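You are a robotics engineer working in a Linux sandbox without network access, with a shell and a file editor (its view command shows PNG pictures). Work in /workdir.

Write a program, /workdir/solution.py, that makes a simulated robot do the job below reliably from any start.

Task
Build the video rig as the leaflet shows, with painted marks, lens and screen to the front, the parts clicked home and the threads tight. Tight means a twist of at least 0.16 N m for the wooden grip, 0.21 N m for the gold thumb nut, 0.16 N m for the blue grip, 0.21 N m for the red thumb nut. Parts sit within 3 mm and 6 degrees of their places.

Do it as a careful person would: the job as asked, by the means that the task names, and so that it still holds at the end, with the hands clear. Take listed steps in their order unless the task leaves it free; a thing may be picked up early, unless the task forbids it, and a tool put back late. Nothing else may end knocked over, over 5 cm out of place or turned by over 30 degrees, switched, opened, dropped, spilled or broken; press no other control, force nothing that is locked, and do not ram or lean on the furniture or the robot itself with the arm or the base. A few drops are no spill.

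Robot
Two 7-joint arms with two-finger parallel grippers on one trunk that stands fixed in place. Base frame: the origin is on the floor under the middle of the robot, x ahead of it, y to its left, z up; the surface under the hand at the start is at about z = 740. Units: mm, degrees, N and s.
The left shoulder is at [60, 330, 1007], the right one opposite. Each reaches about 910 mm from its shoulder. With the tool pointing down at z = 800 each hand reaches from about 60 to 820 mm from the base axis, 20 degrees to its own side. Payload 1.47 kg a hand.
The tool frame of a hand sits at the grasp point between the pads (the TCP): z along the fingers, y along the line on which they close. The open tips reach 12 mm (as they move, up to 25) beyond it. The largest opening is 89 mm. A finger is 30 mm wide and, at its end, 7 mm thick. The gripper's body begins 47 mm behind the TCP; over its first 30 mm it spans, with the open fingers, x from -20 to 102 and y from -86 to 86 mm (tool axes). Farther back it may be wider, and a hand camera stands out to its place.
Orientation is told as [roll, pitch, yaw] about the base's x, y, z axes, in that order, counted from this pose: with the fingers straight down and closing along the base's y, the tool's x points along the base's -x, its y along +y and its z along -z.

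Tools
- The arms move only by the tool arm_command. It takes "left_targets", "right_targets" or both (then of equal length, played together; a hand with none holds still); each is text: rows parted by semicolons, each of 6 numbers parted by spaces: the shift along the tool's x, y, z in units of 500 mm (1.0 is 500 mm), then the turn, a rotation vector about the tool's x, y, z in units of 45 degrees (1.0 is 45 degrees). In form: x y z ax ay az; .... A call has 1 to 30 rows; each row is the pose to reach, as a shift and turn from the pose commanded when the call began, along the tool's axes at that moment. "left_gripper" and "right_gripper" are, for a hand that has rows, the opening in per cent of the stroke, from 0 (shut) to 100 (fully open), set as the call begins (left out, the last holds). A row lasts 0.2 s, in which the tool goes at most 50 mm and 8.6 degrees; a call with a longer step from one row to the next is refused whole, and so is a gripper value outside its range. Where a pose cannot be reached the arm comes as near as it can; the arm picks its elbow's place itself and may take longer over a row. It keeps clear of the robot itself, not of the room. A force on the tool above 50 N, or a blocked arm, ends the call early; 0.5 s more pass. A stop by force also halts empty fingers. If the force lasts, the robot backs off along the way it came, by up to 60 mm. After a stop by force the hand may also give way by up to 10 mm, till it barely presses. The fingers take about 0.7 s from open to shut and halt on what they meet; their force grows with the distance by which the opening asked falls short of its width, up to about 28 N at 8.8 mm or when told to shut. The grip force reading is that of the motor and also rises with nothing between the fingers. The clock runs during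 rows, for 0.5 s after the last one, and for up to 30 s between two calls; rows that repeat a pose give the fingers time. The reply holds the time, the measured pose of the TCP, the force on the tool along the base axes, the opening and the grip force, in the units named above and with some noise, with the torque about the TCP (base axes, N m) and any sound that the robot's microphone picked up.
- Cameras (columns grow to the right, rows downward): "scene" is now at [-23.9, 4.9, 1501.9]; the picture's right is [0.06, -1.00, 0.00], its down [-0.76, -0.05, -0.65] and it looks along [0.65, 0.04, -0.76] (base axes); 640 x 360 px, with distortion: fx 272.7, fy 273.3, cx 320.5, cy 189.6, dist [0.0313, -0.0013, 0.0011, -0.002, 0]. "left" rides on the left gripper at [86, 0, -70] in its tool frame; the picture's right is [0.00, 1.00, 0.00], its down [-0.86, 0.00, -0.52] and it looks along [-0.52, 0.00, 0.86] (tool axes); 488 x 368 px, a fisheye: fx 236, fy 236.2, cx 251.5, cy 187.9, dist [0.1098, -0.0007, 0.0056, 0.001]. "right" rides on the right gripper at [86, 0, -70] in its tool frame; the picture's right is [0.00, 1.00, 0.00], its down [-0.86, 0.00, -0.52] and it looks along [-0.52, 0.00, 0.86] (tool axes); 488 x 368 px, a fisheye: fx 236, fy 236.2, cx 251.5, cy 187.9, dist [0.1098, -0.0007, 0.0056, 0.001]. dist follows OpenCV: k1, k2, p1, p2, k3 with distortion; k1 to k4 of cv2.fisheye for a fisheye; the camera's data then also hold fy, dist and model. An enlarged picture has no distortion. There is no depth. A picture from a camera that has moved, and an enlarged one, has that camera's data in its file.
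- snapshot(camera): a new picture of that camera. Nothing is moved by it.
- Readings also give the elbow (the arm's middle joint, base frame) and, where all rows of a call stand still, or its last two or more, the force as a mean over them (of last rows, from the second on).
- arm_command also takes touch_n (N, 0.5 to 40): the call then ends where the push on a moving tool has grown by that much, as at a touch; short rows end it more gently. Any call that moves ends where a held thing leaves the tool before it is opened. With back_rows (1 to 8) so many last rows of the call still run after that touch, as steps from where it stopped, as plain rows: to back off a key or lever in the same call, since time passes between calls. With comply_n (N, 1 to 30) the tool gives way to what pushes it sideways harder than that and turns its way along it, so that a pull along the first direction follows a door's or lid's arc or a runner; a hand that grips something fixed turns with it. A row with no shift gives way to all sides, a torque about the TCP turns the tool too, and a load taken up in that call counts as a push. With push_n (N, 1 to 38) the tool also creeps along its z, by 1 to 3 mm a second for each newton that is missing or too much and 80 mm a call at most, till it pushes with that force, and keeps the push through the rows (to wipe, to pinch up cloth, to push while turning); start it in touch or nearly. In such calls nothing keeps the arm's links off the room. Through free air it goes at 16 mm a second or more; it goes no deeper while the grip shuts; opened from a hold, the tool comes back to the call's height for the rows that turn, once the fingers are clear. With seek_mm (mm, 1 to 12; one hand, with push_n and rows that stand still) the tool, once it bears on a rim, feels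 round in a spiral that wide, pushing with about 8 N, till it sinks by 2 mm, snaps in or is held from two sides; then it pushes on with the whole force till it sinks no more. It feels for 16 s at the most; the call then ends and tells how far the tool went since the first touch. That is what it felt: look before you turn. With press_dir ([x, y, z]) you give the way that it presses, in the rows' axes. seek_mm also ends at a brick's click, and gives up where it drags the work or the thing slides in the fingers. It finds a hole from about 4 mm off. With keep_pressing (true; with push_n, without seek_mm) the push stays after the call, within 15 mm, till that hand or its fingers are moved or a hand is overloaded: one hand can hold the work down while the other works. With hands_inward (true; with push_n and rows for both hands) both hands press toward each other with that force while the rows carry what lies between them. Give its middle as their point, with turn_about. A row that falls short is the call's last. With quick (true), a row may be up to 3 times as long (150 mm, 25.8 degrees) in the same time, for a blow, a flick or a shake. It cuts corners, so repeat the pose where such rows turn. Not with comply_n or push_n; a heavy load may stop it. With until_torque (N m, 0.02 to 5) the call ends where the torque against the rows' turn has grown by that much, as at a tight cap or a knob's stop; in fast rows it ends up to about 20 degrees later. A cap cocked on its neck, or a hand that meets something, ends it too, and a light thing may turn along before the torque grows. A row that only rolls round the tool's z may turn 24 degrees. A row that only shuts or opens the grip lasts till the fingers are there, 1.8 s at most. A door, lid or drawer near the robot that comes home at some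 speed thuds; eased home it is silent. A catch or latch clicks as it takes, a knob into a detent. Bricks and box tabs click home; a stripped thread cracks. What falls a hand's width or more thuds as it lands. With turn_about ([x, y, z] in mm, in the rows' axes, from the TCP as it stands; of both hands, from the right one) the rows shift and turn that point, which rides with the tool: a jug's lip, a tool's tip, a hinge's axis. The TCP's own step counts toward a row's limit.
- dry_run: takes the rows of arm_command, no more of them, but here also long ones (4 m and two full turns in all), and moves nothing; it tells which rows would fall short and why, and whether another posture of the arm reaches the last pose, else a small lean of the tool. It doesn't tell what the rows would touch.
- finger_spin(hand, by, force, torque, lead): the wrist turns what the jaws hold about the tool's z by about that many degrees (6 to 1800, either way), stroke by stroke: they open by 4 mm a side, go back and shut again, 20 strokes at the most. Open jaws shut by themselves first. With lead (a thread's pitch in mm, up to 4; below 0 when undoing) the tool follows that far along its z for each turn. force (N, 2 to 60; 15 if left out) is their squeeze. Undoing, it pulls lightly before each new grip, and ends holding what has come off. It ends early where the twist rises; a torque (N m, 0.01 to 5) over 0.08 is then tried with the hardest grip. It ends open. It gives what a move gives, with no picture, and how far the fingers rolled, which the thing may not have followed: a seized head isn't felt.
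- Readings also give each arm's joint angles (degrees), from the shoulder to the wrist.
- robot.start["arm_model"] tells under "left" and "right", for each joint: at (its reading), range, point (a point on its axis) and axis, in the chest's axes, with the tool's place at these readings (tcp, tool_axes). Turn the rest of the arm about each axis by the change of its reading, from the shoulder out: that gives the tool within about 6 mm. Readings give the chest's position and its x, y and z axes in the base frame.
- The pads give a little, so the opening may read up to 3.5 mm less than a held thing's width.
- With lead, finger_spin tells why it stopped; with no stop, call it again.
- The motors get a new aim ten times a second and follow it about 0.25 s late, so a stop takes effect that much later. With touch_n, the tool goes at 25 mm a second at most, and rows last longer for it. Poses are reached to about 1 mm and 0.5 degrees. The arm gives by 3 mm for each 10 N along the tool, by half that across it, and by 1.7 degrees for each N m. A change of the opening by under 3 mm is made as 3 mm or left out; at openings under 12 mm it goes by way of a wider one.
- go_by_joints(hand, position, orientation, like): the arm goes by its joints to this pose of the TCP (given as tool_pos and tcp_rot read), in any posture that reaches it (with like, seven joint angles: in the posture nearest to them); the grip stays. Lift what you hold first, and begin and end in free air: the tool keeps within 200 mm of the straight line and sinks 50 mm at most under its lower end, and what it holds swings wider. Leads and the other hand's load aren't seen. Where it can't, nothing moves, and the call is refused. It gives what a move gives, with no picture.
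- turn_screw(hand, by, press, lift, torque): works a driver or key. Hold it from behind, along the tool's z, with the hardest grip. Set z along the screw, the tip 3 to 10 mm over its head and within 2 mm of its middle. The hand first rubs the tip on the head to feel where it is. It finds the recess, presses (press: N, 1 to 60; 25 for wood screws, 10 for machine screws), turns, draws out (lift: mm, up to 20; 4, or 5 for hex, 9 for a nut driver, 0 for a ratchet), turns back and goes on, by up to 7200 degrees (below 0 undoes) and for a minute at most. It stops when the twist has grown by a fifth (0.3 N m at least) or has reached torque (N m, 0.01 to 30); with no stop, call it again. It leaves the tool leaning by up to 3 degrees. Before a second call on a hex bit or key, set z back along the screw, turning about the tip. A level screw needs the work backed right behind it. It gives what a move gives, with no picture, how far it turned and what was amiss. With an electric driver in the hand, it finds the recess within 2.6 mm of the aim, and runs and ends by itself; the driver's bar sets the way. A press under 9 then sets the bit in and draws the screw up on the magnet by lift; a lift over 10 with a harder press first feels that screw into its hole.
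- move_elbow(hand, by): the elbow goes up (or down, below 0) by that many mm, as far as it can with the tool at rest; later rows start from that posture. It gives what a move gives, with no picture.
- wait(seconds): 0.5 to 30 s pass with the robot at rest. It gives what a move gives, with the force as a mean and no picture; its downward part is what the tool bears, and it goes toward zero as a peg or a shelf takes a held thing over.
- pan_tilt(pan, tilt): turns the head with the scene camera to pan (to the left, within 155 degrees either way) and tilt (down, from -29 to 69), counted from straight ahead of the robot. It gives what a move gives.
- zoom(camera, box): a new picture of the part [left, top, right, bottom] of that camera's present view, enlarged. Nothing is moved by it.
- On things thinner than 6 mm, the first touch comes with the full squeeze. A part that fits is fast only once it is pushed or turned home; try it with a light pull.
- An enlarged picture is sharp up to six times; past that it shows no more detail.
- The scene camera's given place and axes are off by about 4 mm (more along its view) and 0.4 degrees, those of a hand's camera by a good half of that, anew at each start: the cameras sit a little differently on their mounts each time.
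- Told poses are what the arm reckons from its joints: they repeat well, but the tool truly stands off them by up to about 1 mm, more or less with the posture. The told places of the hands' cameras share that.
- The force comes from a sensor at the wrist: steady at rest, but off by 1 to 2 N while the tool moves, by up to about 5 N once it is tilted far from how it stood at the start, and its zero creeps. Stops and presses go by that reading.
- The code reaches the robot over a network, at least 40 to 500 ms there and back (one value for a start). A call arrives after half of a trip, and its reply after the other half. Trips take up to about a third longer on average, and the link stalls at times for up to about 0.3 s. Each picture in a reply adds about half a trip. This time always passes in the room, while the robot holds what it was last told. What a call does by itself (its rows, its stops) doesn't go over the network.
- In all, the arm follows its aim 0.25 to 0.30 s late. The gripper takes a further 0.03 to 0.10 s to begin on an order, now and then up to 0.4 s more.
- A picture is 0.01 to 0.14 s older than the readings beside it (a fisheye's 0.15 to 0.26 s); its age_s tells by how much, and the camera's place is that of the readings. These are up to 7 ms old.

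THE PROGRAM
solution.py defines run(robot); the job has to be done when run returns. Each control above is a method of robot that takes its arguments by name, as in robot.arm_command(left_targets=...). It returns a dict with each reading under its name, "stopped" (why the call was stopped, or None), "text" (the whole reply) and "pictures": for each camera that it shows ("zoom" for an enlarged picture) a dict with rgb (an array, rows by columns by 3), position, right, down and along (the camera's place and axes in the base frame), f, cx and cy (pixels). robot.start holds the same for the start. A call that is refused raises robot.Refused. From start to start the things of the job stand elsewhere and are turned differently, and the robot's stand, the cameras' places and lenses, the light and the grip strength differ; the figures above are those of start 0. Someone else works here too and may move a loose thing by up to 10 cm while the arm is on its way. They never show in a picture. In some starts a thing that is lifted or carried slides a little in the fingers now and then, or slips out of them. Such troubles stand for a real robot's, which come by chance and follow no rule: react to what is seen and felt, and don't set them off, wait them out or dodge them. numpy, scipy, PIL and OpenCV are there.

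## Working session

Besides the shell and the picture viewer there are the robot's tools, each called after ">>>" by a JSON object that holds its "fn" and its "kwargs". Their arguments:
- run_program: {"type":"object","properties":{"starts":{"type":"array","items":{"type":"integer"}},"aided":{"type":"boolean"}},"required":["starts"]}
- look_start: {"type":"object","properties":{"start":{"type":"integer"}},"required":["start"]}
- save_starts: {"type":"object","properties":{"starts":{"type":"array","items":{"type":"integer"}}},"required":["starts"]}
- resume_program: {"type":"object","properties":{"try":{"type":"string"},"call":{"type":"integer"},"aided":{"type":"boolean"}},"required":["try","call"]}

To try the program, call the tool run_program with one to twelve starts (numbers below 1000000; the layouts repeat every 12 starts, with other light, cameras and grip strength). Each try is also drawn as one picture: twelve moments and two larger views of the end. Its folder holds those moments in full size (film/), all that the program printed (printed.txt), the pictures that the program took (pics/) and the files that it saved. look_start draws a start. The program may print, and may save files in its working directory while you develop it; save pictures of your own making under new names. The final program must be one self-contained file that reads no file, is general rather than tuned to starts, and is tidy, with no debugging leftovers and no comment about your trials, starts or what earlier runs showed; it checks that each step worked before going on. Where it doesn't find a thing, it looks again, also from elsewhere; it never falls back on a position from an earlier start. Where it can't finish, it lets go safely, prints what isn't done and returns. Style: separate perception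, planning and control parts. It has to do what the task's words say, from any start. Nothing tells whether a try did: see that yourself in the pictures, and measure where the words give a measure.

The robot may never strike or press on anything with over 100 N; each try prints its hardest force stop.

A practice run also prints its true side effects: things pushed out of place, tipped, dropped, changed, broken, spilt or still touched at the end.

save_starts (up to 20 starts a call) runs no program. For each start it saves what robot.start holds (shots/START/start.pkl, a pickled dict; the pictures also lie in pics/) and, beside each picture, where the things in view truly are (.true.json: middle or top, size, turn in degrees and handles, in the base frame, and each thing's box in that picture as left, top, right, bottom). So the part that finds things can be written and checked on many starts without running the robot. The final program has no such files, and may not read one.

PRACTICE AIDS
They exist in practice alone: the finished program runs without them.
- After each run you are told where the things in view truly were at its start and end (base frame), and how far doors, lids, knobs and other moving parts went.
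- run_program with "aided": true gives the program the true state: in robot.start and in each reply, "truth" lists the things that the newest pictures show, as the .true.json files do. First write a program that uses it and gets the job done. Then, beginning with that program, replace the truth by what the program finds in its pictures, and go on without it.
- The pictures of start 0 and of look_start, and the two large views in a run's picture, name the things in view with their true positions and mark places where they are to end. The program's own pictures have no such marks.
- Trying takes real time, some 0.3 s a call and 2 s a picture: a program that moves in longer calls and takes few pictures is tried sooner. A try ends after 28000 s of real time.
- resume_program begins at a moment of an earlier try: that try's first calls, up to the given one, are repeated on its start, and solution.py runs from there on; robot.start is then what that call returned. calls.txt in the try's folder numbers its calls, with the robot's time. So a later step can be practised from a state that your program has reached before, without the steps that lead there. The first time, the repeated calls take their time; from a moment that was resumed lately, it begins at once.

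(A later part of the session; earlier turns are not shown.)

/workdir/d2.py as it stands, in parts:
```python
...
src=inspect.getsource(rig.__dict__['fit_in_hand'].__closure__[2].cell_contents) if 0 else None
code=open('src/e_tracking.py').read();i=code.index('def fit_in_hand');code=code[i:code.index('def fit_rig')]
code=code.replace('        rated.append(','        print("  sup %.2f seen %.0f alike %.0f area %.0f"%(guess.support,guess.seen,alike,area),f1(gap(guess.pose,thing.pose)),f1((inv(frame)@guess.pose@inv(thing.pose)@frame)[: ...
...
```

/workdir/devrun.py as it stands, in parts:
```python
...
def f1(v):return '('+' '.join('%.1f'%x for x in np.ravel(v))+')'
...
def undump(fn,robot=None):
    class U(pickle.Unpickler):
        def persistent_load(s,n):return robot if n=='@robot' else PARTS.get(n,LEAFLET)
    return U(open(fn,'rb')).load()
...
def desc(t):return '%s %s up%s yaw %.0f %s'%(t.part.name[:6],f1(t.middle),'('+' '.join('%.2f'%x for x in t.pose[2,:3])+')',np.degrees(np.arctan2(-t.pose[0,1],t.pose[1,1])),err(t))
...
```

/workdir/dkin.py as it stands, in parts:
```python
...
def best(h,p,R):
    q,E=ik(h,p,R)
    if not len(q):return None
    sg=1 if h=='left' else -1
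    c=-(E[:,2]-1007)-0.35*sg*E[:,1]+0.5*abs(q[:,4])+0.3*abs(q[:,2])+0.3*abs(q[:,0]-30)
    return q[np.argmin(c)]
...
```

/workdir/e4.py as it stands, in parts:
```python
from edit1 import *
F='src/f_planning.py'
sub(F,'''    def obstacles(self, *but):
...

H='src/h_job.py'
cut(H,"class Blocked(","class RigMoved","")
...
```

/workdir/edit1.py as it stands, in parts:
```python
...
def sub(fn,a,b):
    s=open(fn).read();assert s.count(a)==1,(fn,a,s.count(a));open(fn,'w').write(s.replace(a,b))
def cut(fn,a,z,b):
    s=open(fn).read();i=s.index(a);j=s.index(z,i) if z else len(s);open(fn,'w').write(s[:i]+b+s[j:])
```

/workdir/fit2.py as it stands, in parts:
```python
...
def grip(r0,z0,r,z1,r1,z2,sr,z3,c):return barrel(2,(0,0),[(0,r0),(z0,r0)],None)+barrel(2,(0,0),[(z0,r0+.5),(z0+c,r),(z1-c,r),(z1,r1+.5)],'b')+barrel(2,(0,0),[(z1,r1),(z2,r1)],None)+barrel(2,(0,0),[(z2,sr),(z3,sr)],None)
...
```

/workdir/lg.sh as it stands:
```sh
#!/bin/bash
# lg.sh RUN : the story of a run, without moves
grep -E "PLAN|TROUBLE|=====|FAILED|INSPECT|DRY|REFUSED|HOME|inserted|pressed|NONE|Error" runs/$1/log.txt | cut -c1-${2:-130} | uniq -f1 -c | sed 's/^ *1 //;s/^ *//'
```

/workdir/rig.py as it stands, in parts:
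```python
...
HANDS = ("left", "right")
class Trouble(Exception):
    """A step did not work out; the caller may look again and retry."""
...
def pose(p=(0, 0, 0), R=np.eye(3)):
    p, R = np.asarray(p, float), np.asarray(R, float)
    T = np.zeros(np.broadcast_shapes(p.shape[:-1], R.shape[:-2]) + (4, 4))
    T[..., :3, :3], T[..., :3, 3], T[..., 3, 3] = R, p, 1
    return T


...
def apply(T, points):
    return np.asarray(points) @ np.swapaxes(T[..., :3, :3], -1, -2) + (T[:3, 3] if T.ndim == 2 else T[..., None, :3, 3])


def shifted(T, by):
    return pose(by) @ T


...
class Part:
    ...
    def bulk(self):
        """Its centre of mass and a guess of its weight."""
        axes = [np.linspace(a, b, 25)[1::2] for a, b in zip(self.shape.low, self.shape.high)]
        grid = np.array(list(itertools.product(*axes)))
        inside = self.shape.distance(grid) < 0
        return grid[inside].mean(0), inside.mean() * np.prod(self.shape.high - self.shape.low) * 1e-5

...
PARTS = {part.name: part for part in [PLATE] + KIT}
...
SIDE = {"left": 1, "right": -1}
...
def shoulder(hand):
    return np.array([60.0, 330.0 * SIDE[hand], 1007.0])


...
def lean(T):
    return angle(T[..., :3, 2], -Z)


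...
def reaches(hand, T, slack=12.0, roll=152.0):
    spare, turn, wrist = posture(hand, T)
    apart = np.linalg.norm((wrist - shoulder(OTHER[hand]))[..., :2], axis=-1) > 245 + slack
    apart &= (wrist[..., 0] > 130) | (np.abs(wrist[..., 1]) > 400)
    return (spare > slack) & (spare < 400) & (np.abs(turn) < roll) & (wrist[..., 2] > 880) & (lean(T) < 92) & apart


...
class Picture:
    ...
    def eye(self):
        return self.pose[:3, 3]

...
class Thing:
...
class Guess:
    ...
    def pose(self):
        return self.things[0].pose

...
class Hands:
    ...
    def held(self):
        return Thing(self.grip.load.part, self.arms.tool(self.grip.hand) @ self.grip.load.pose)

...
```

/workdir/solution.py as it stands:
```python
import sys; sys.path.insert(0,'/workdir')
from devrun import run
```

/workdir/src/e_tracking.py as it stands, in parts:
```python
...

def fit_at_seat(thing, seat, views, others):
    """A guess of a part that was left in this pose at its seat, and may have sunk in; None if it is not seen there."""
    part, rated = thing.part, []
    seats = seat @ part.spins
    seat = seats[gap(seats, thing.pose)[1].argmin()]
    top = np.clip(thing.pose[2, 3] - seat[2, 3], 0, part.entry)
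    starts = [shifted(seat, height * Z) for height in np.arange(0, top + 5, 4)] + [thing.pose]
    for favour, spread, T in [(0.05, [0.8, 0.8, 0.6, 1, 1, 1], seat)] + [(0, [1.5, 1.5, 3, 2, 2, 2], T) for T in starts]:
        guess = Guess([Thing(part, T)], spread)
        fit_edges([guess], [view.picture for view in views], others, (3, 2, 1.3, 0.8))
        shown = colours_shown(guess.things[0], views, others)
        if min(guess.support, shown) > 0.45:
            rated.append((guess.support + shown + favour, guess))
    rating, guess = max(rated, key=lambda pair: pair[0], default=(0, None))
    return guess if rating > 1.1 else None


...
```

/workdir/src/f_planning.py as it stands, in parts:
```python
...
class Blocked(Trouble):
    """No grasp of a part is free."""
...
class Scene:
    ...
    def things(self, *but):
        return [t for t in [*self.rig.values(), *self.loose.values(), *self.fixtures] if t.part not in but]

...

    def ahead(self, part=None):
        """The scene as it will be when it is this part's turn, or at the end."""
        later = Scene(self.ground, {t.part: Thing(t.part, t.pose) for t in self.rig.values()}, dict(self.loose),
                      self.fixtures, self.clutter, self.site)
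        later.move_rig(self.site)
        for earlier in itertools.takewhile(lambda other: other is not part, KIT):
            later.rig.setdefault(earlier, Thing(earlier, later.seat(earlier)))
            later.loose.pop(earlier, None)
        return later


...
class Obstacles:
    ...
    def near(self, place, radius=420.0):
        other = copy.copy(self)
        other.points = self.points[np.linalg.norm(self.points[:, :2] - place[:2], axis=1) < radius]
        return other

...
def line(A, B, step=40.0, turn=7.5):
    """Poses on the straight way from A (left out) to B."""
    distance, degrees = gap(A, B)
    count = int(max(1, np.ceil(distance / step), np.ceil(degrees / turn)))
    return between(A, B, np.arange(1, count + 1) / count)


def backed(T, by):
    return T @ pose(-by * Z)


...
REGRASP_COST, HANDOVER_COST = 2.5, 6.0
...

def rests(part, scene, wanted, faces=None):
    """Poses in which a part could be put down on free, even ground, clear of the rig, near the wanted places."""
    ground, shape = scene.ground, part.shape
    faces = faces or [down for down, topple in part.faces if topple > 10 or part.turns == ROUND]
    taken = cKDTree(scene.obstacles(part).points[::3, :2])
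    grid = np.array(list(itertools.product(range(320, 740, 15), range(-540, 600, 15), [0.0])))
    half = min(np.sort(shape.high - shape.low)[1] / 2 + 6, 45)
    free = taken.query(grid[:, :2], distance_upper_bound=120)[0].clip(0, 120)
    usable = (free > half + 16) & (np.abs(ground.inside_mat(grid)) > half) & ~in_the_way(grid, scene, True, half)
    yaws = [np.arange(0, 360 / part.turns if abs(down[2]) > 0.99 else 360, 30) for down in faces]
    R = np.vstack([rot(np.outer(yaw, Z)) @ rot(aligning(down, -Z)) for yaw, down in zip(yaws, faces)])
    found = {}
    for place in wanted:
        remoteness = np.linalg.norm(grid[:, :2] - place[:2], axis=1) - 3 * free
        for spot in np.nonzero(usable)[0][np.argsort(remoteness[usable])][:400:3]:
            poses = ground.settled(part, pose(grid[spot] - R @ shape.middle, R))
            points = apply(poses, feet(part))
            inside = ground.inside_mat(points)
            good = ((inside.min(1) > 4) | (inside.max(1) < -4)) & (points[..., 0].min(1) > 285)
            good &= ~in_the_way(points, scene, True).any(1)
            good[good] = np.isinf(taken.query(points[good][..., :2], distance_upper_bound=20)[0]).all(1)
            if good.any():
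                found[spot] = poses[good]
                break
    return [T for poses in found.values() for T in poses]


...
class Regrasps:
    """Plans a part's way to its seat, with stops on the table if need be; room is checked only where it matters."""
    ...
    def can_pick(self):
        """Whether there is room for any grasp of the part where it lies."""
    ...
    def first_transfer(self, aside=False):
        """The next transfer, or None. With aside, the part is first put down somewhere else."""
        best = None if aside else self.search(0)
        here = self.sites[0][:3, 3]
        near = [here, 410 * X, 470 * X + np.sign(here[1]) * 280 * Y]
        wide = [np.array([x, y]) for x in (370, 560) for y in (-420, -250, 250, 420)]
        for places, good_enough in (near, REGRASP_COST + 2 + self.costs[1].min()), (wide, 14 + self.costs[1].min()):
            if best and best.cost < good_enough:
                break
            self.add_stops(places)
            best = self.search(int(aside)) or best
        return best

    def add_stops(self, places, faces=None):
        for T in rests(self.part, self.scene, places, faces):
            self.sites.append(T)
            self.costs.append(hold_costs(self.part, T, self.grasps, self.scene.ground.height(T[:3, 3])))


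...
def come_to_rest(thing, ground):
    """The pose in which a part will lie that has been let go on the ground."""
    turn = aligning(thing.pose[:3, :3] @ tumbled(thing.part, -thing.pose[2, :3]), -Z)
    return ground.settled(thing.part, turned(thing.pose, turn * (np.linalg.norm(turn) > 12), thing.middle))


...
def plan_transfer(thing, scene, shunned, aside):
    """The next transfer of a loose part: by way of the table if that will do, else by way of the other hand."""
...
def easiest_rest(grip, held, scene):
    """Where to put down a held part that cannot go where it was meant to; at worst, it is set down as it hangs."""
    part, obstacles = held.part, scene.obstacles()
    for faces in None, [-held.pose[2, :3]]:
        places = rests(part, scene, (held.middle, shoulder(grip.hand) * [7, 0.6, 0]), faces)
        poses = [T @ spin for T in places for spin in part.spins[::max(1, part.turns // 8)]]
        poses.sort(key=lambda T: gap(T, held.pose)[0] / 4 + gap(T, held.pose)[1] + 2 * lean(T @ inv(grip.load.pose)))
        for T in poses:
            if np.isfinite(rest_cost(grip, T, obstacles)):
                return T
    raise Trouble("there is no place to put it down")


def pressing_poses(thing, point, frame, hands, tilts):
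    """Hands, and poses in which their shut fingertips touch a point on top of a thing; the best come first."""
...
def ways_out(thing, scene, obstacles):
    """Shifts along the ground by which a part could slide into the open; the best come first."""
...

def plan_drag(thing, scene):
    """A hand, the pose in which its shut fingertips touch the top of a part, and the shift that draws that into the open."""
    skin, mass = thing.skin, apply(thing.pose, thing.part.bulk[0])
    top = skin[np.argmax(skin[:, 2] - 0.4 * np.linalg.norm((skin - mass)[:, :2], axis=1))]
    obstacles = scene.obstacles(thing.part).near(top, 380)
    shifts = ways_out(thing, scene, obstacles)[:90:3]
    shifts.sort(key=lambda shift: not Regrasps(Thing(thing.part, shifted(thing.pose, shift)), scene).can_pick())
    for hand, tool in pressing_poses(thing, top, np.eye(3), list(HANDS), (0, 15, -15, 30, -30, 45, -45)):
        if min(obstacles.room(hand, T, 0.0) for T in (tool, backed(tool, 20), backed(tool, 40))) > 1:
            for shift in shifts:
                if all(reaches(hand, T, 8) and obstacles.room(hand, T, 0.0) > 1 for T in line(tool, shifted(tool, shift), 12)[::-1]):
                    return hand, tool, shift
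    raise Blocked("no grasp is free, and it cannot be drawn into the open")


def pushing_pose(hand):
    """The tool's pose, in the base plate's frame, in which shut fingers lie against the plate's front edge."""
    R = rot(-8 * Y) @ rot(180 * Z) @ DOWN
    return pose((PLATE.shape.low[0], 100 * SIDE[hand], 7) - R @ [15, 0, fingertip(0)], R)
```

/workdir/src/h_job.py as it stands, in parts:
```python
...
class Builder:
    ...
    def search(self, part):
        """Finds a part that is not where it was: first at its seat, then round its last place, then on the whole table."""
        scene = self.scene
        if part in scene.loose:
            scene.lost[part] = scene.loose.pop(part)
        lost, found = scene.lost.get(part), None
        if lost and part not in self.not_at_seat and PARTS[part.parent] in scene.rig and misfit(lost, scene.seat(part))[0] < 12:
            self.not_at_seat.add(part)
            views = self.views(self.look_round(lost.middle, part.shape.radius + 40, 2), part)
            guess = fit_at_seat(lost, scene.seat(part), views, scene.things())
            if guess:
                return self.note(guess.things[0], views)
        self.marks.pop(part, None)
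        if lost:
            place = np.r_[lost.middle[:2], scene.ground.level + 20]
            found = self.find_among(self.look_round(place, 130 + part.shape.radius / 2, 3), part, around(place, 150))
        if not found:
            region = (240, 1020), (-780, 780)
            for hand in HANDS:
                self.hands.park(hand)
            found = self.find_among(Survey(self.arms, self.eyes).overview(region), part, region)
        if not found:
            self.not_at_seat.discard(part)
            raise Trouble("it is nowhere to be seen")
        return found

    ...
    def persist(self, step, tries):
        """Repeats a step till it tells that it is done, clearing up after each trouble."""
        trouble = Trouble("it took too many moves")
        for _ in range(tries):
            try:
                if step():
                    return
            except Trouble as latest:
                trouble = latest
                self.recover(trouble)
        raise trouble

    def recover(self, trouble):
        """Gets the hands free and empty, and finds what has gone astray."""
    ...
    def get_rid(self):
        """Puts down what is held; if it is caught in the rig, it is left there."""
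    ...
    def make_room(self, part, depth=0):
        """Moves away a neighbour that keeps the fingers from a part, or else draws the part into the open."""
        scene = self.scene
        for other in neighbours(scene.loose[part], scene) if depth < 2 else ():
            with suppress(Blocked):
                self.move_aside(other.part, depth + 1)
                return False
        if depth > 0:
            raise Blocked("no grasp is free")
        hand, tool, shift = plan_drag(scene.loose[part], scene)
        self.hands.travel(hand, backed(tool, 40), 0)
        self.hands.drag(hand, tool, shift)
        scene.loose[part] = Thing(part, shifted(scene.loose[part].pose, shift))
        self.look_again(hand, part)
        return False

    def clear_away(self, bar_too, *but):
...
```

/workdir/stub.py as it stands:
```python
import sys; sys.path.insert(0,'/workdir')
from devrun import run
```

```bash
cd /workdir && cat > /tmp/e.py <<'E'
from edit1 import *
f='src/f_planning.py'
sub(f,'''def rests(part, scene, wanted, faces=None):
    """Poses in which a part could be put down on free, even ground, clear of the rig, near the wanted places."""
''','''def rests(part, scene, wanted, faces=None, detour=3.0):
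    """Poses in which a part could be put down on free, even ground, clear of the rig, near the wanted places.
    A millimetre more of room is worth this detour."""
''')
sub(f,'''axis=1) - 3 * free''','''axis=1) - detour * free''')
sub(f,'''        for places, good_enough in (near, REGRASP_COST + 2 + self.costs[1].min()), (wide, 14 + self.costs[1].min()):
            if best and best.cost < good_enough:
                break
            self.add_stops(places)
''','''        for places, detour, good_enough in (near, 3, REGRASP_COST + 2), (wide, 1.5, 14):
            if best and best.cost < good_enough + self.costs[1].min():
                break
            self.add_stops(places, None, detour)
''')
sub(f,'''    def add_stops(self, places, faces=None):
        for T in rests(self.part, self.scene, places, faces):''','''    def add_stops(self, places, faces, detour=3.0):
        for T in rests(self.part, self.scene, places, faces, detour):''')
sub(f,'''    for faces in None, [-held.pose[2, :3]]:
        places = rests(part, scene, (held.middle, shoulder(grip.hand) * [7, 0.6, 0]), faces)
''','''    near = held.middle, shoulder(grip.hand) * [7, 0.6, 0]
    wide = [held.middle] + [np.array([x, SIDE[grip.hand] * y]) for x in (390, 480, 600) for y in (60, 280, 450)]
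    for faces, (wanted, detour) in itertools.product((None, [-held.pose[2, :3]]), ((near, 3), (wide, 0.7))):
        places = rests(part, scene, wanted, faces, detour)
''')
cut(f,'''def plan_drag(thing, scene):''','''def pushing_pose(hand):''','''def drags(thing, obstacles, point, shifts):
    """For the easiest way to touch this point of a part: the hand, its pose and the shifts that it can make from there."""
    for hand, tool in itertools.islice(pressing_poses(thing, point, np.eye(3), list(HANDS), (0, 15, -15, 30, -30, 45, -45)), 900):
        if all(obstacles.room(hand, T, 0.0) > 1 for T in (tool, backed(tool, 20), backed(tool, 40))):
            free = [shift for shift in shifts if all(reaches(hand, T, 8) and obstacles.room(hand, T, 0.0) > 1
                                                     for T in line(tool, shifted(tool, shift), 12)[::-1])]
            if free:
                return hand, tool, free
    return None


def plan_drag(thing, scene):
    """A hand, the pose in which its shut fingertips touch the top of a part, and the shift that draws that into the open."""
    part, skin = thing.part, thing.skin
    obstacles = scene.obstacles(part).near(thing.middle, 380)
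    shifts = ways_out(thing, scene, obstacles)[:90:3]
    off_centre = np.linalg.norm((skin - apply(thing.pose, part.bulk[0]))[:, :2], axis=1)
    room = cKDTree(obstacles.points[:, :2]).query(skin[:, :2], distance_upper_bound=40)[0].clip(0, 40)
    for merit in (-0.4 * off_centre, -1.5 * off_centre, room - 0.4 * off_centre) if shifts else ():
        found = drags(thing, obstacles, skin[np.argmax(skin[:, 2] + merit)], shifts)
        if found:
            hand, tool, shifts = found
            ends = (Thing(part, come_to_rest(Thing(part, shifted(thing.pose, shift)), scene.ground)) for shift in shifts[:8])
            return hand, tool, next((shift for shift, end in zip(shifts, ends) if Regrasps(end, scene).can_pick()), shifts[0])
    raise Blocked("no grasp is free, and it cannot be drawn into the open")


''')
sub(f,'''    def ahead(self, part=None):''','''    def pare_clutter(self, thing):
        """Forgets the clutter nearest to a thing, so that the fingers may brush it aside."""
        distances = cKDTree(thing.skin).query(self.clutter)[0]
        self.clutter = self.clutter[distances > min(distances.min(initial=np.inf), 30) + 7]

    def ahead(self, part=None):''')
f='src/e_tracking.py'
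sub(f,'''def fit_at_seat(thing, seat, views, others):''','''def fit_at_seat(thing, seat, views, others, least=1.1):''')
sub(f,'''if rating > 1.1 else None''','''if rating > least else None''')
f='src/h_job.py'
sub(f,'''views, scene.things())
            if guess:''','''views, scene.things(), 1.4)
            if guess:''')
sub(f,'''        trouble = Trouble("it took too many moves")
        for _ in range(tries):
            try:
                if step():
                    return
            except Trouble as latest:
                trouble = latest
                self.recover(trouble)
        raise trouble
''','''        trouble, dead_ends = Trouble("it took too many moves"), 0
        for _ in range(tries):
            calls = self.arms.calls
            try:
                if self.hands.grip:
                    self.get_rid()
                if step():
                    return
            except Trouble as latest:
                trouble = latest
                self.recover(trouble)
                dead_ends += 2 * isinstance(trouble, Blocked) or self.arms.calls == calls
                if dead_ends > 9:
                    break
        raise trouble
''')
sub(f,'''        hand, tool, shift = plan_drag(scene.loose[part], scene)
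''','''        try:
            hand, tool, shift = plan_drag(scene.loose[part], scene)
        except Blocked:
            scene.pare_clutter(scene.loose[part])
            self.search(part)
            raise
''')
E
PYTHONPATH=. python3 /tmp/e.py && cat edit1.py && python3 build.py && cat > p4.py <<'E'
from dbg import *
b,n=undump('runs/029_start28/ck_06.pkl');s=b.scene
th=s.loose[PARTS['memory card']];print(desc(th))
for i in range(3):
    t=time.time()
    try:r=rig.plan_transfer(th,s,[],False);print(r.hand,r.cost)
    except Trouble as e:print(e)
    print('%.1f'%(time.time()-t));t=time.time()
    try:h,T,sh=rig.plan_drag(th,s);print(h,f1(T[:3,3]),lean(T),f1(sh))
    except Trouble as e:print(e)
    print('%.1f'%(time.time()-t));s.pare_clutter(th)
E
python3 p4.py
```

```text
import re
def sub(fn,a,b):
    s=open(fn).read();assert s.count(a)==1,(fn,a,s.count(a));open(fn,'w').write(s.replace(a,b))
def cut(fn,a,z,b):
    s=open(fn).read();i=s.index(a);j=s.index(z,i) if z else len(s);open(fn,'w').write(s[:i]+b+s[j:])
3336 lines
memory (522.8 229.3 754.5) up(0.91 -0.01 -0.41) yaw 0 
no grasp is free
5.0
left (520.0 223.3 780.9) 14.999999999999996 (-50.0 0.0 0.0)
1.4
right 16.877316
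3.7
left (536.9 228.9 786.4) 0.0 (-47.0 17.1 0.0)
0.4
left 10.704186
3.1
left (536.9 228.9 786.4) 0.0 (-35.0 0.0 0.0)
0.6
```

```bash
cd /workdir && cmp stub.py solution.py; cat dev.cfg; df -h /workdir | tail -1; du -sh runs
```

```text
keep=1
/dev/vda        252G   18G   64G  22% /
16G	runs
```

>>> {"fn": "run_program", "kwargs": {"starts": [31,32,33,34], "aided": true}}

```text
start 31: the program ran to its end; ended at 2496 s after 1194 calls; force stops 1, the hardest at 50 N; side effects: none; picture: runs/030_start31/film.png
truly, at the start (base frame, mm): rig base plate middle [695.0, 30.0, 760.0], turned -90.0 degrees; yellow filter middle [780.0, 380.0, 794.0], turned -90.0 degrees; purple filter middle [780.0, 270.0, 794.0], turned -90.0 degrees; lens hood middle [438.0, 340.0, 760.0], turned 74.0 degrees; top bar middle [490.0, 92.0, 758.0], turned 93.0 degrees; white diffuser middle [780.0, -345.0, 779.0], turned -90.0 degrees; release plate middle [600.0, 200.0, 758.0], turned -90.0 degrees; white camera middle [670.0, 255.0, 791.0], turned -90.0 degrees; orange battery middle [581.0, 315.0, 755.0], turned 66.0 degrees; memory card middle [540.0, 280.0, 764.0], turned -90.0 degrees; bubble level middle [427.0, 281.0, 751.0], turned -28.0 degrees; filter holder middle [683.0, 363.0, 774.0], turned -88.0 degrees; wooden grip middle [797.0, -155.0, 763.0], turned -36.0 degrees; gold thumb nut middle [635.0, -135.0, 755.0], turned -90.0 degrees; blue grip middle [723.0, -148.0, 763.0], turned 126.0 degrees; red thumb nut middle [575.0, -135.0, 755.0], turned -90.0 degrees
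truly, at the end (base frame, mm): rig base plate middle [692.0, 30.0, 760.0], turned -90.0 degrees; yellow filter middle [642.0, 30.0, 815.0], turned -90.0 degrees; purple filter middle [660.0, 30.0, 815.0], turned -90.0 degrees; lens hood middle [606.0, 30.0, 812.0], turned -90.0 degrees; top bar middle [737.0, 29.0, 898.0], turned -91.0 degrees; white diffuser middle [720.0, 29.0, 949.0], turned -90.0 degrees; release plate middle [737.0, 30.0, 771.0], turned -90.0 degrees; white camera middle [717.0, 30.0, 818.0], turned -90.0 degrees; orange battery middle [741.0, 67.0, 833.0], turned 90.0 degrees; memory card middle [741.0, -8.0, 837.0], turned -90.0 degrees; bubble level middle [737.0, 30.0, 867.0], turned -90.0 degrees; filter holder middle [643.0, 30.0, 800.0], turned -90.0 degrees; wooden grip middle [737.0, 127.0, 834.0], turned -30.0 degrees; gold thumb nut middle [737.0, 127.0, 904.0], turned 33.0 degrees; blue grip middle [737.0, -67.0, 834.0], turned 167.0 degrees; red thumb nut middle [737.0, -67.0, 904.0], turned -11.0 degrees
built 20 calls 1194 real 2105  troubles 7

start 32: the program ran to its end; ended at 2310 s after 977 calls; force stops 0; side effects: none; picture: runs/030_start32/film.png
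truly, at the start (base frame, mm): rig base plate middle [695.0, 30.0, 760.0], turned -90.0 degrees; yellow filter middle [780.0, 380.0, 794.0], turned -90.0 degrees; purple filter middle [780.0, 270.0, 794.0], turned -90.0 degrees; lens hood middle [600.0, 404.0, 788.0], turned -114.0 degrees; top bar middle [472.0, 66.0, 758.0], turned -70.0 degrees; white diffuser middle [780.0, -345.0, 779.0], turned -90.0 degrees; release plate middle [600.0, 200.0, 758.0], turned -90.0 degrees; white camera middle [715.0, 252.0, 791.0], turned -90.0 degrees; orange battery middle [486.0, 425.0, 753.0], turned 106.0 degrees; memory card middle [540.0, 280.0, 764.0], turned -90.0 degrees; bubble level middle [426.0, 352.0, 751.0], turned 108.0 degrees; filter holder middle [677.0, 451.0, 772.0], turned -81.0 degrees; wooden grip middle [710.0, -191.0, 763.0], turned -101.0 degrees; gold thumb nut middle [646.0, -399.0, 749.0], turned 126.0 degrees; blue grip middle [767.0, -160.0, 763.0], turned -123.0 degrees; red thumb nut middle [549.0, -337.0, 755.0], turned 77.0 degrees
truly, at the end (base frame, mm): rig base plate middle [690.0, 31.0, 760.0], turned -90.0 degrees; yellow filter middle [642.0, 31.0, 815.0], turned -90.0 degrees; purple filter middle [661.0, 31.0, 815.0], turned -90.0 degrees; lens hood middle [606.0, 31.0, 812.0], turned -90.0 degrees; top bar middle [735.0, 30.0, 898.0], turned -90.0 degrees; white diffuser middle [718.0, 31.0, 949.0], turned -90.0 degrees; release plate middle [735.0, 31.0, 771.0], turned -90.0 degrees; white camera middle [715.0, 31.0, 818.0], turned -91.0 degrees; orange battery middle [740.0, 68.0, 833.0], turned 90.0 degrees; memory card middle [739.0, -7.0, 837.0], turned -91.0 degrees; bubble level middle [735.0, 31.0, 867.0], turned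 89.0 degrees; filter holder middle [641.0, 31.0, 800.0], turned 90.0 degrees; wooden grip middle [735.0, 128.0, 834.0], turned -156.0 degrees; gold thumb nut middle [735.0, 128.0, 904.0], turned -161.0 degrees; blue grip middle [735.0, -66.0, 834.0], turned -27.0 degrees; red thumb nut middle [735.0, -66.0, 904.0], turned -130.0 degrees
built 20 calls 977 real 1862  troubles 0

start 33: the program ran to its end; ended at 642 s after 398 calls; force stops 0; side effects: none; picture: runs/030_start33/film.png
truly, at the start (base frame, mm): rig base plate middle [690.0, 118.0, 760.0], turned -90.0 degrees; yellow filter middle [774.0, 468.0, 794.0], turned -90.0 degrees; purple filter middle [775.0, 358.0, 794.0], turned -90.0 degrees; lens hood middle [482.0, 388.0, 784.0], turned 77.0 degrees; top bar middle [438.0, 134.0, 757.0], turned -57.0 degrees; white diffuser middle [775.0, -257.0, 779.0], turned -90.0 degrees; release plate middle [595.0, 288.0, 758.0], turned -90.0 degrees; white camera middle [691.0, 354.0, 791.0], turned -74.0 degrees; orange battery middle [522.0, 488.0, 770.0], turned -82.0 degrees; memory card middle [535.0, 368.0, 764.0], turned -90.0 degrees; bubble level middle [364.0, 454.0, 751.0], turned -144.0 degrees; filter holder middle [658.0, 491.0, 774.0], turned 178.0 degrees; wooden grip middle [775.0, -52.0, 821.0], turned -90.0 degrees; gold thumb nut middle [630.0, -47.0, 755.0], turned -90.0 degrees; blue grip middle [682.0, -52.0, 821.0], turned -178.0 degrees; red thumb nut middle [604.0, -121.0, 755.0], turned 84.0 degrees
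truly, at the end (base frame, mm): rig base plate middle [594.0, 119.0, 760.0], turned -90.0 degrees; yellow filter middle [774.0, 468.0, 794.0], turned -90.0 degrees; purple filter middle [561.0, 120.0, 816.0], turned -90.0 degrees; lens hood middle [482.0, 388.0, 784.0], turned 77.0 degrees; top bar middle [425.0, 134.0, 751.0], turned -90.0 degrees; white diffuser middle [775.0, -257.0, 779.0], turned -90.0 degrees; release plate middle [639.0, 119.0, 771.0], turned -90.0 degrees; white camera middle [619.0, 119.0, 818.0], turned -89.0 degrees; orange battery middle [642.0, 156.0, 833.0], turned 90.0 degrees; memory card middle [643.0, 81.0, 837.0], turned -90.0 degrees; bubble level middle [639.0, 119.0, 867.0], turned -179.0 degrees; filter holder middle [544.0, 119.0, 801.0], turned -90.0 degrees; wooden grip middle [775.0, -52.0, 821.0], turned -90.0 degrees; gold thumb nut middle [630.0, -47.0, 755.0], turned -90.0 degrees; blue grip middle [682.0, -52.0, 821.0], turned -178.0 degrees; red thumb nut middle [604.0, -121.0, 755.0], turned 84.0 degrees
ry:r=f(*a,**k)
          ~^^^^^^^^
  File "/workdir/rig.py", line 3022, in recover
    self.search(part)
    ~~~~~~~~~~~^^^^^^
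  File "/workdir/devrun.py", line 59, in g
    try:r=f(*a,**k)
          ~^^^^^^^^
  File "/workdir/rig.py", line 2855, in search
    guess = fit_at_seat(lost, scene.seat(part), views, scene.things(), 1.4)
  File "/workdir/devrun.py", line 64, in g
    if after:after(r,*a,**k)
             ~~~~~^^^^^^^^^^
TypeError: a_seat() takes 5 positional arguments but 6 were given

built 6 calls 398 real 685  troubles 15

start 34: the program ran to its end; ended at 2073 s after 939 calls; force stops 0; side effects: none; picture: runs/030_start34/film.png
truly, at the start (base frame, mm): rig base plate middle [695.0, 30.0, 760.0], turned -90.0 degrees; yellow filter middle [780.0, 380.0, 794.0], turned -90.0 degrees; purple filter middle [780.0, 270.0, 794.0], turned -90.0 degrees; lens hood middle [607.0, 419.0, 788.0], turned -91.0 degrees; top bar middle [426.0, 115.0, 751.0], turned 103.0 degrees; white diffuser middle [780.0, -345.0, 779.0], turned -90.0 degrees; release plate middle [600.0, 200.0, 758.0], turned -90.0 degrees; white camera middle [670.0, 255.0, 791.0], turned -90.0 degrees; orange battery middle [582.0, 302.0, 755.0], turned -104.0 degrees; memory card middle [540.0, 280.0, 764.0], turned -90.0 degrees; bubble level middle [370.0, 382.0, 751.0], turned 39.0 degrees; filter holder middle [715.0, 425.0, 774.0], turned 120.0 degrees; wooden grip middle [780.0, -140.0, 821.0], turned -90.0 degrees; gold thumb nut middle [635.0, -135.0, 755.0], turned -90.0 degrees; blue grip middle [705.0, -140.0, 821.0], turned -90.0 degrees; red thumb nut middle [589.0, -162.0, 755.0], turned -159.0 degrees
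truly, at the end (base frame, mm): rig base plate middle [691.0, 32.0, 760.0], turned -90.0 degrees; yellow filter middle [641.0, 32.0, 815.0], turned -90.0 degrees; purple filter middle [659.0, 32.0, 815.0], turned -90.0 degrees; lens hood middle [605.0, 32.0, 812.0], turned -90.0 degrees; top bar middle [735.0, 32.0, 898.0], turned -90.0 degrees; white diffuser middle [718.0, 32.0, 949.0], turned -90.0 degrees; release plate middle [736.0, 32.0, 771.0], turned -90.0 degrees; white camera middle [716.0, 32.0, 818.0], turned -90.0 degrees; orange battery middle [740.0, 69.0, 833.0], turned 90.0 degrees; memory card middle [740.0, -6.0, 837.0], turned -90.0 degrees; bubble level middle [736.0, 32.0, 867.0], turned 1.0 degrees; filter holder middle [642.0, 32.0, 800.0], turned -90.0 degrees; wooden grip middle [736.0, 129.0, 834.0], turned 76.0 degrees; gold thumb nut middle [736.0, 129.0, 904.0], turned -2.0 degrees; blue grip middle [737.0, -65.0, 834.0], turned 26.0 degrees; red thumb nut middle [737.0, -65.0, 904.0], turned -97.0 degrees
built 20 calls 939 real 1776  troubles 1
```

```bash
cd /workdir && grep -n "def a_seat" devrun.py; sed -n '/^def holder_model/,/^def /p' src/b_parts.py; sed -n '218,261p' src/b_parts.py; ./lg.sh 030_start32 | head -14; ./lg.sh 030_start33 | tail -42
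```

```text
100:def a_seat(g,thing,seat,views,others):
def holder_model():
    pieces = box(span(51.5), span(75.8), (0, 8), "black") + box((-25.75, -22.5), span(55.8), (8, 15.6), "yellow")
    for side in (1, -1):
        pieces += box(span(51.5), (side * 32.5, side * 37.9), (8, 77.5), "black")
        for rib in ((-25.75, -21.2), (-15.2, -3.7), (2.3, 13.8), (19.8, 25.75)):
            pieces += box(rib, (side * 27.9, side * 32.5), (8, 77.5), "black")
    return pieces


def release_model():
def label(size):
    return ([-size[0] / 2], span(size[1] * 0.6), (size[2] - 16, size[2] - 6)), None, 0.15


ORANGE, TEAL, CARD = (14.6, 29.7, 43.7), (14.4, 39.5, 47.5), (2.1, 23.8, 31.7)
ROUND = 24
PLATE = Part("base plate", plate_model(), fixed=True)
KIT = [
    Part("filter holder", holder_model(), "base plate", (FRONT_X, 0, 12), 7.5,
         press=(0, 0, 8), mark=(([-25.75], span(50), (9, 14.5)), "yellow", 0.9)),
    Part("release plate", release_model(), "base plate", (STUD_X, 0, 12), 5.5,
         press=(0, 0, 19), mark=(([-21.2], span(13), (7, 10)), "white", 0.9)),
    Part("camera", camera_model(), "release plate", (0, 0, 14), 5, press=(1, 0, 86)),
    Part("orange battery", card_model(ORANGE, "orange"), "camera", (4, 37, 35.7), 29.3,
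         turns=2, press=(0, 0, 44), mark=label(ORANGE)),
    Part("bubble level", level_model(), "camera", (1, 0, 80), 6, turns=4, press=(0, 0, 22)),
    Part("memory card", card_model(CARD, "blue"), "camera", (4, -38, 44.7), 20.3,
         turns=2, press=(0, 0, 32), mark=label(CARD)),
    Part("purple filter", filter_model("purple"), "filter holder", (17, 0, 8), 70, "slide", turns=2, press=(0, 0, 92)),
    Part("yellow filter", filter_model("yellow"), "filter holder", (-0.8, 0, 8), 70, "slide", turns=2, press=(0, 0, 92)),
    Part("lens hood", hood_model(), "filter holder", (-18.2, 0, 8), 70, "slide",
         press=(0, 0, 86), tender=[(0, -38.0)], give=1.3),
    Part("wooden grip", grip_model("brown"), "base plate", (STUD_X, STUD_Y, 12.5), 12.5, "thread", ROUND, tight=0.16, travel=6),
    Part("blue grip", grip_model("blue"), "base plate", (STUD_X, -STUD_Y, 12.5), 12.5, "thread", ROUND, tight=0.16, travel=6),
    Part("top bar", bar_model(), "base plate", (STUD_X, 0, 137.7), 20.5, "slide",
         press=(0, 0, 23), mark=(((-13, -7.5), (25, 72), [9.7]), "red", 0.9)),
    Part("gold thumb nut", nut_model("gold"), "top bar", (0, STUD_Y, 10), 11.3, "thread", ROUND, tight=0.21, travel=8),
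    Part("red thumb nut", nut_model("red"), "top bar", (0, -STUD_Y, 10), 11.3, "thread", ROUND, tight=0.21, travel=8),
    Part("mic mount", mount_model(), "top bar", (0, SHOE_Y, 10), 13,
         press=(0, 0, 22), mark=(([-29.3], span(12), (21.5, 25)), "white", 0.9)),
    Part("LED light", light_model(), "top bar", (2.7, 0, 9.5), 13.5, press=(0, 0, 68)),
    Part("monitor", monitor_model(), "top bar", (0, -SHOE_Y, 10), 13,
         press=(0, 0, 75), mark=(([-8.1], span(60), (20.3, 29)), None, 0.25)),
    Part("diffuser", tabbed_model((3.9, 65.4, 45), (23.5, 61.5), "white"), "LED light", (-19.5, 0, 21.2), 46, "slide",
         turns=2, press=(0, 0, 62)),
    Part("teal battery", card_model(TEAL, "teal"), "LED light", (4, 0, 33.6), 34,
         turns=2, press=(0, 0, 48), mark=label(TEAL)),
    Part("microphone", mic_model(), "mic mount", (0, 0, 21.8), 6.6, press=(0, 0, 26),
         tender=[(0, -63.1), (1, 14.9), (2, 31.8)]),
]
PARTS = {part.name: part for part in [PLATE] + KIT}
BAR = PARTS["top bar"]
LEAFLET = Part("leaflet", [(np.array([(x, y, z) for y in span(425) for x, z in ((0, 0), (160, 0), (160, 260))], float), "white")],
               fixed=True)
59 PLAN top bar left y 22.0 lean 5/0 aside to (410.0 0.0 740.4) cost 4.8 centre (-0.0 161.0 18.0)
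89 ===== filter holder
89 PLAN filter holder left y 10.0 lean 49/45 final cost 7.7 centre (-23.1 -32.9 69.0)
113  inserted True clicks 0 height 5.2
117  INSPECT filter holder fast False (1.4 7.0 0.9)
127  pressed 0.4 clicks 1
129  INSPECT filter holder fast True (0.5 0.3 0.7)
129 ===== release plate
133 PLAN release plate left x 41.6 lean 0/0 final cost 2.4 centre (0.0 0.0 10.0)
162  inserted True clicks 2 height -0.1
166  INSPECT release plate fast True (0.2 0.0 0.3)
166 ===== camera
166 PLAN camera left x 39.8 lean 0/0 final cost 2.9 centre (0.0 -42.0 50.9)
186  inserted True clicks 2 height 2.9
59 PLAN top bar left x 28.0 lean 3/0 aside to (425.0 135.0 740.2) cost 4.7 centre (0.0 0.0 6.0)
67 TROUBLE in take : it slipped out of the fingers
94 PLAN top bar left x 28.0 lean 3/0 aside to (425.0 135.0 740.2) cost 4.7 centre (0.0 0.0 6.0)
13 107 TROUBLE in put_down : there is no place to put it down
132 PLAN top bar left x 28.0 lean 0/0 aside to (425.0 135.0 740.2) cost 4.7 centre (0.0 0.0 6.0)
161 ===== filter holder
161 PLAN filter holder left y 10.0 lean 45/45 to (680.0 585.0 740.2) cost 6.6 centre (20.5 -32.9 44.0)
179 PLAN filter holder left y 75.8 lean 0/0 final cost 1.0 centre (-0.0 0.0 63.5)
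205  inserted True clicks 1 height 1.5
209  INSPECT filter holder fast True (0.3 1.2 1.0)
209 ===== release plate
213 PLAN release plate left x 41.6 lean 0/0 final cost 2.5 centre (0.0 0.0 10.0)
238  inserted True clicks 2 height -0.7
242  INSPECT release plate fast True (0.2 -0.1 0.5)
242 ===== camera
242 PLAN camera left x 39.8 lean 15/15 final cost 3.6 centre (0.0 -44.5 51.1)
264  inserted True clicks 2 height 3.7
268  INSPECT camera fast False (1.3 3.3 0.5)
278  pressed 0.4 clicks 3
280  INSPECT camera fast True (0.5 0.7 0.6)
280 ===== orange battery
284 PLAN orange battery left x 14.6 lean 0/0 final cost 1.4 centre (0.0 0.0 39.1)
311  inserted True clicks 4 height 1.4
315  INSPECT orange battery fast True (0.6 -0.6 0.4)
315 ===== bubble level
315 PLAN bubble level left x 20.6 lean 0/0 final cost 1.3 centre (0.0 0.0 17.6)
340  inserted True clicks 5 height 0.6
344  INSPECT bubble level fast True (0.8 0.0 0.7)
344 ===== memory card
348 PLAN memory card left x 2.1 lean 15/15 final cost 2.9 centre (0.0 3.8 29.5)
370  inserted True clicks 6 height 1.2
374  INSPECT memory card fast True (0.3 0.1 0.8)
374 ===== purple filter
374 PLAN purple filter left y 25.5 lean 15/15 final cost 2.3 centre (0.1 0.0 84.9)
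387 TROUBLE in aim : it slipped out of the fingers
TypeError: a_seat() takes 5 positional arguments but 6 were given
```

```bash
cd /workdir && sed -i 's/def a_seat(g,thing,seat,views,others):/def a_seat(g,thing,seat,views,others,*rest):/' devrun.py; grep -a -E "^(8[9]|9[0-9]|1[0-2][0-9]) " runs/030_start32/log.txt | cut -c1-150 | head -60; ls runs/030_start32/k | head; ls runs/030_start32/ov | head -20
```

```text
89  rig True (594.6 32.0 748.4) 0.1 err(-0.4 -0.0 0.9)
89 CHECKPOINT 00 t 176 cpu 92
89 ===== filter holder
89 PLAN filter holder left y 10.0 lean 49/45 final cost 7.7 centre (-23.1 -32.9 69.0)
91    l r25 gripper=23.6 (586.7 479.5 845.7) (9.8 47.9 -164.4) F (-0.9 -0.1 -1.2)  w 21.2
93  recheck filter (677.9 451.3 771.8) up(-0.99 0.12 -0.07) yaw -171 err(0.9 0.3 -0.2) moved(0.5) v5/3
93  facing (-0.7) 0
94    l r1  (601.7 480.1 829.6) (10.0 48.4 -163.7) F (-1.1 0.1 -1.3)  w 21.2
95    l r8 touch_n=4 (629.2 481.4 806.4) (10.0 48.4 -163.7) F (-0.9 0.1 -1.2)  w 21.2
96    l r1  (630.0 481.3 804.9) (10.7 48.3 -163.7) F (-0.9 0.3 -1.3)  w 21.2
97    l r1 gripper=0.0 (629.8 481.0 804.7) (10.7 48.3 -163.7) F (-1.0 -0.2 -1.3)  w 10.0
98    l r4 touch_n=7.0 (629.5 481.5 832.6) (10.6 48.6 -163.7) F (-1.0 -0.2 -2.4)  w 10.0
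100    l r26  (519.8 55.3 933.6) (-21.7 -40.9 31.5) F (-0.8 0.0 -1.9)  w 10.0
102    l r7  (504.6 -2.9 879.1) (-0.3 -45.0 0.4) F (-0.9 0.2 -2.1)  w 10.0
104  inhand sup 0.75 seen 1094 d (1.1 -0.7 0.3) (0.9 -1.5 0.7) doubt (0.4 0.3 0.4 0.2 0.2 0.1) err(-0.4 -0.8 -0.6)
104  facing (-0.8) 0
104  rig True (595.8 32.0 748.4) 0.0 err(0.8 -0.0 0.9)
104  pair seat-nominal (0.1 -0.0 0.2) (0.1 -0.2 0.0) held-seat (-2.7 -2.9 37.9) (-0.6 -1.3 -1.0)
105    l r4  (509.8 -1.7 857.1) (1.0 -43.8 0.3) F (-0.7 0.0 -2.1)  w 10.0
107  inhand sup 0.73 seen 1093 d (-0.1 -0.1 -0.1) (0.2 0.1 0.3) doubt (0.4 0.3 0.4 0.2 0.2 0.2) err(0.5 -0.4 -1.0)
107  facing (-0.8) 0
107  rig True (595.8 31.6 748.4) 0.0 err(0.8 -0.4 0.9)
107  pair seat-nominal (0.0 -0.1 0.2) (0.1 -0.0 0.0) held-seat (0.3 0.4 15.6) (0.4 -0.1 -0.5)
107  insert rise 0 tool at seat (510.0 -1.9 841.9)
108    l r1  @(-0.1 0.5 11.6) (0.3 -43.7 1.3) F (-0.9 0.2 -2.1)  w 10.0
109    l r8 touch_n=3 @(-0.6 -0.4 6.6) (0.4 -43.8 1.2) F (-0.5 0.2 -0.6)  w 10.0 touch6
110    l r8 push_n=4 @(-1.1 -0.9 5.0) (0.7 -44.2 1.0) F (-2.0 -0.6 2.5) T0.09 -0.22 0.01 w 10.0
111    l r8 push_n=9 @(-1.4 -1.7 4.0) (0.8 -44.6 1.0) F (-2.1 0.4 8.1) T0.10 -0.35 -0.07 w 10.0
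112    l r6 push_n=3.8 @(-1.4 -1.7 4.1) (0.8 -44.5 0.9) F (0.1 -0.8 1.8) T0.04 -0.36 -0.06 w 10.0
113    l r6 push_n=1 @(-1.6 -1.6 4.4) (0.8 -44.6 0.8) F (-0.4 -0.5 0.1) T0.03 -0.25 -0.04 w 10.0
113  inserted True clicks 0 height 5.2
114    l r1 gripper=18.0 (508.5 -3.4 846.2) (0.8 -44.4 0.8) F (-0.7 0.1 -1.2)  w 16.4
115    l r3  (477.2 -4.1 877.4) (0.8 -44.4 0.8) F (-0.6 0.1 -1.0)  w 16.4
117  rig True (595.9 31.9 748.4) 0.2 err(0.9 -0.1 0.9)
117  atseat filter holder sup 0.76 col 0.87 err(-0.3 -0.5 -0.4) [767.0, 847.0]
117  pair seat-nominal (0.1 -0.1 0.3) (0.2 -0.1 0.0) held-seat (-1.3 -0.6 7.0) (0.6 -0.7 0.3)
117  INSPECT filter holder fast False (1.4 7.0 0.9)
119    l r28 gripper=0.0 (547.4 31.0 809.7) (0.1 -0.3 120.1) F (-0.1 0.1 -0.2)  w 0.0
119  press at (547.4 31.5 793.2)
120    l r13 touch_n=3 (546.9 31.2 799.9) (-0.3 -0.1 120.2) F (-0.4 0.3 0.7)  w 0.0 touch10
121    l r8 push_n=7 (547.2 31.4 799.1) (-0.5 0.3 120.2) F (-0.3 0.2 7.3) T-0.02 -0.03 0.00 w 0.0
122    l r8 push_n=15 (547.4 31.2 798.5) (-0.5 0.1 120.1) F (-0.7 0.6 15.7) T0.01 0.02 -0.04 w 0.0
123    l r8 push_n=23 (547.2 31.4 793.3) (-0.6 -0.1 119.9) F (2.9 -0.9 14.9) T-0.14 -0.10 -0.04 w 0.0 heard: snap
124    l r6 push_n=9.7 (547.1 31.5 793.3) (-0.5 0.2 119.8) F (3.3 -1.4 8.3) T0.07 -0.04 -0.01 w 0.0
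125    l r6 push_n=4.1 (547.0 31.5 793.4) (-0.3 0.0 119.9) F (1.7 -0.6 3.4) T-0.01 -0.07 -0.01 w 0.0
126    l r6 push_n=1 (545.7 32.1 793.6) (-0.1 -0.3 119.9) F (-0.2 0.3 1.0) T-0.03 0.03 0.00 w 0.0
127    l r4  (545.9 32.1 838.6) (-0.2 -0.3 119.8) F (-0.2 0.3 0.1)  w 0.0
127  pressed 0.4 clicks 1
129  rig True (594.5 31.6 748.4) 0.1 err(-0.5 -0.4 0.9)
129  atseat filter holder sup 0.74 col 0.90 err(0.0 0.6 -1.0) [761.0, 839.0]
129  pair seat-nominal (0.0 -0.0 -0.4) (-0.1 -0.2 -0.0) held-seat (-0.4 0.3 0.3) (0.1 0.6 0.4)
129  INSPECT filter holder fast True (0.5 0.3 0.7)
129 CHECKPOINT 01 t 257 cpu 104
129 ===== release plate
0063_look.pkl
0072_hand.pkl
0093_look.pkl
0104_hand.pkl
0107_hand.pkl
0117_seat.pkl
0129_seat.pkl
0133_look.pkl
0142_look.pkl
0150_hand.pkl
0063_look.jpg
0072_hand.jpg
0093_look.jpg
0104_hand.jpg
0104_pair.jpg
0107_hand.jpg
0107_pair.jpg
0117_pair.jpg
0129_pair.jpg
0133_look.jpg
0142_look.jpg
0150_hand.jpg
0150_pair.jpg
0153_hand.jpg
0153_pair.jpg
0166_pair.jpg
0170_look.jpg
0179_hand.jpg
0179_pair.jpg
0182_hand.jpg
```

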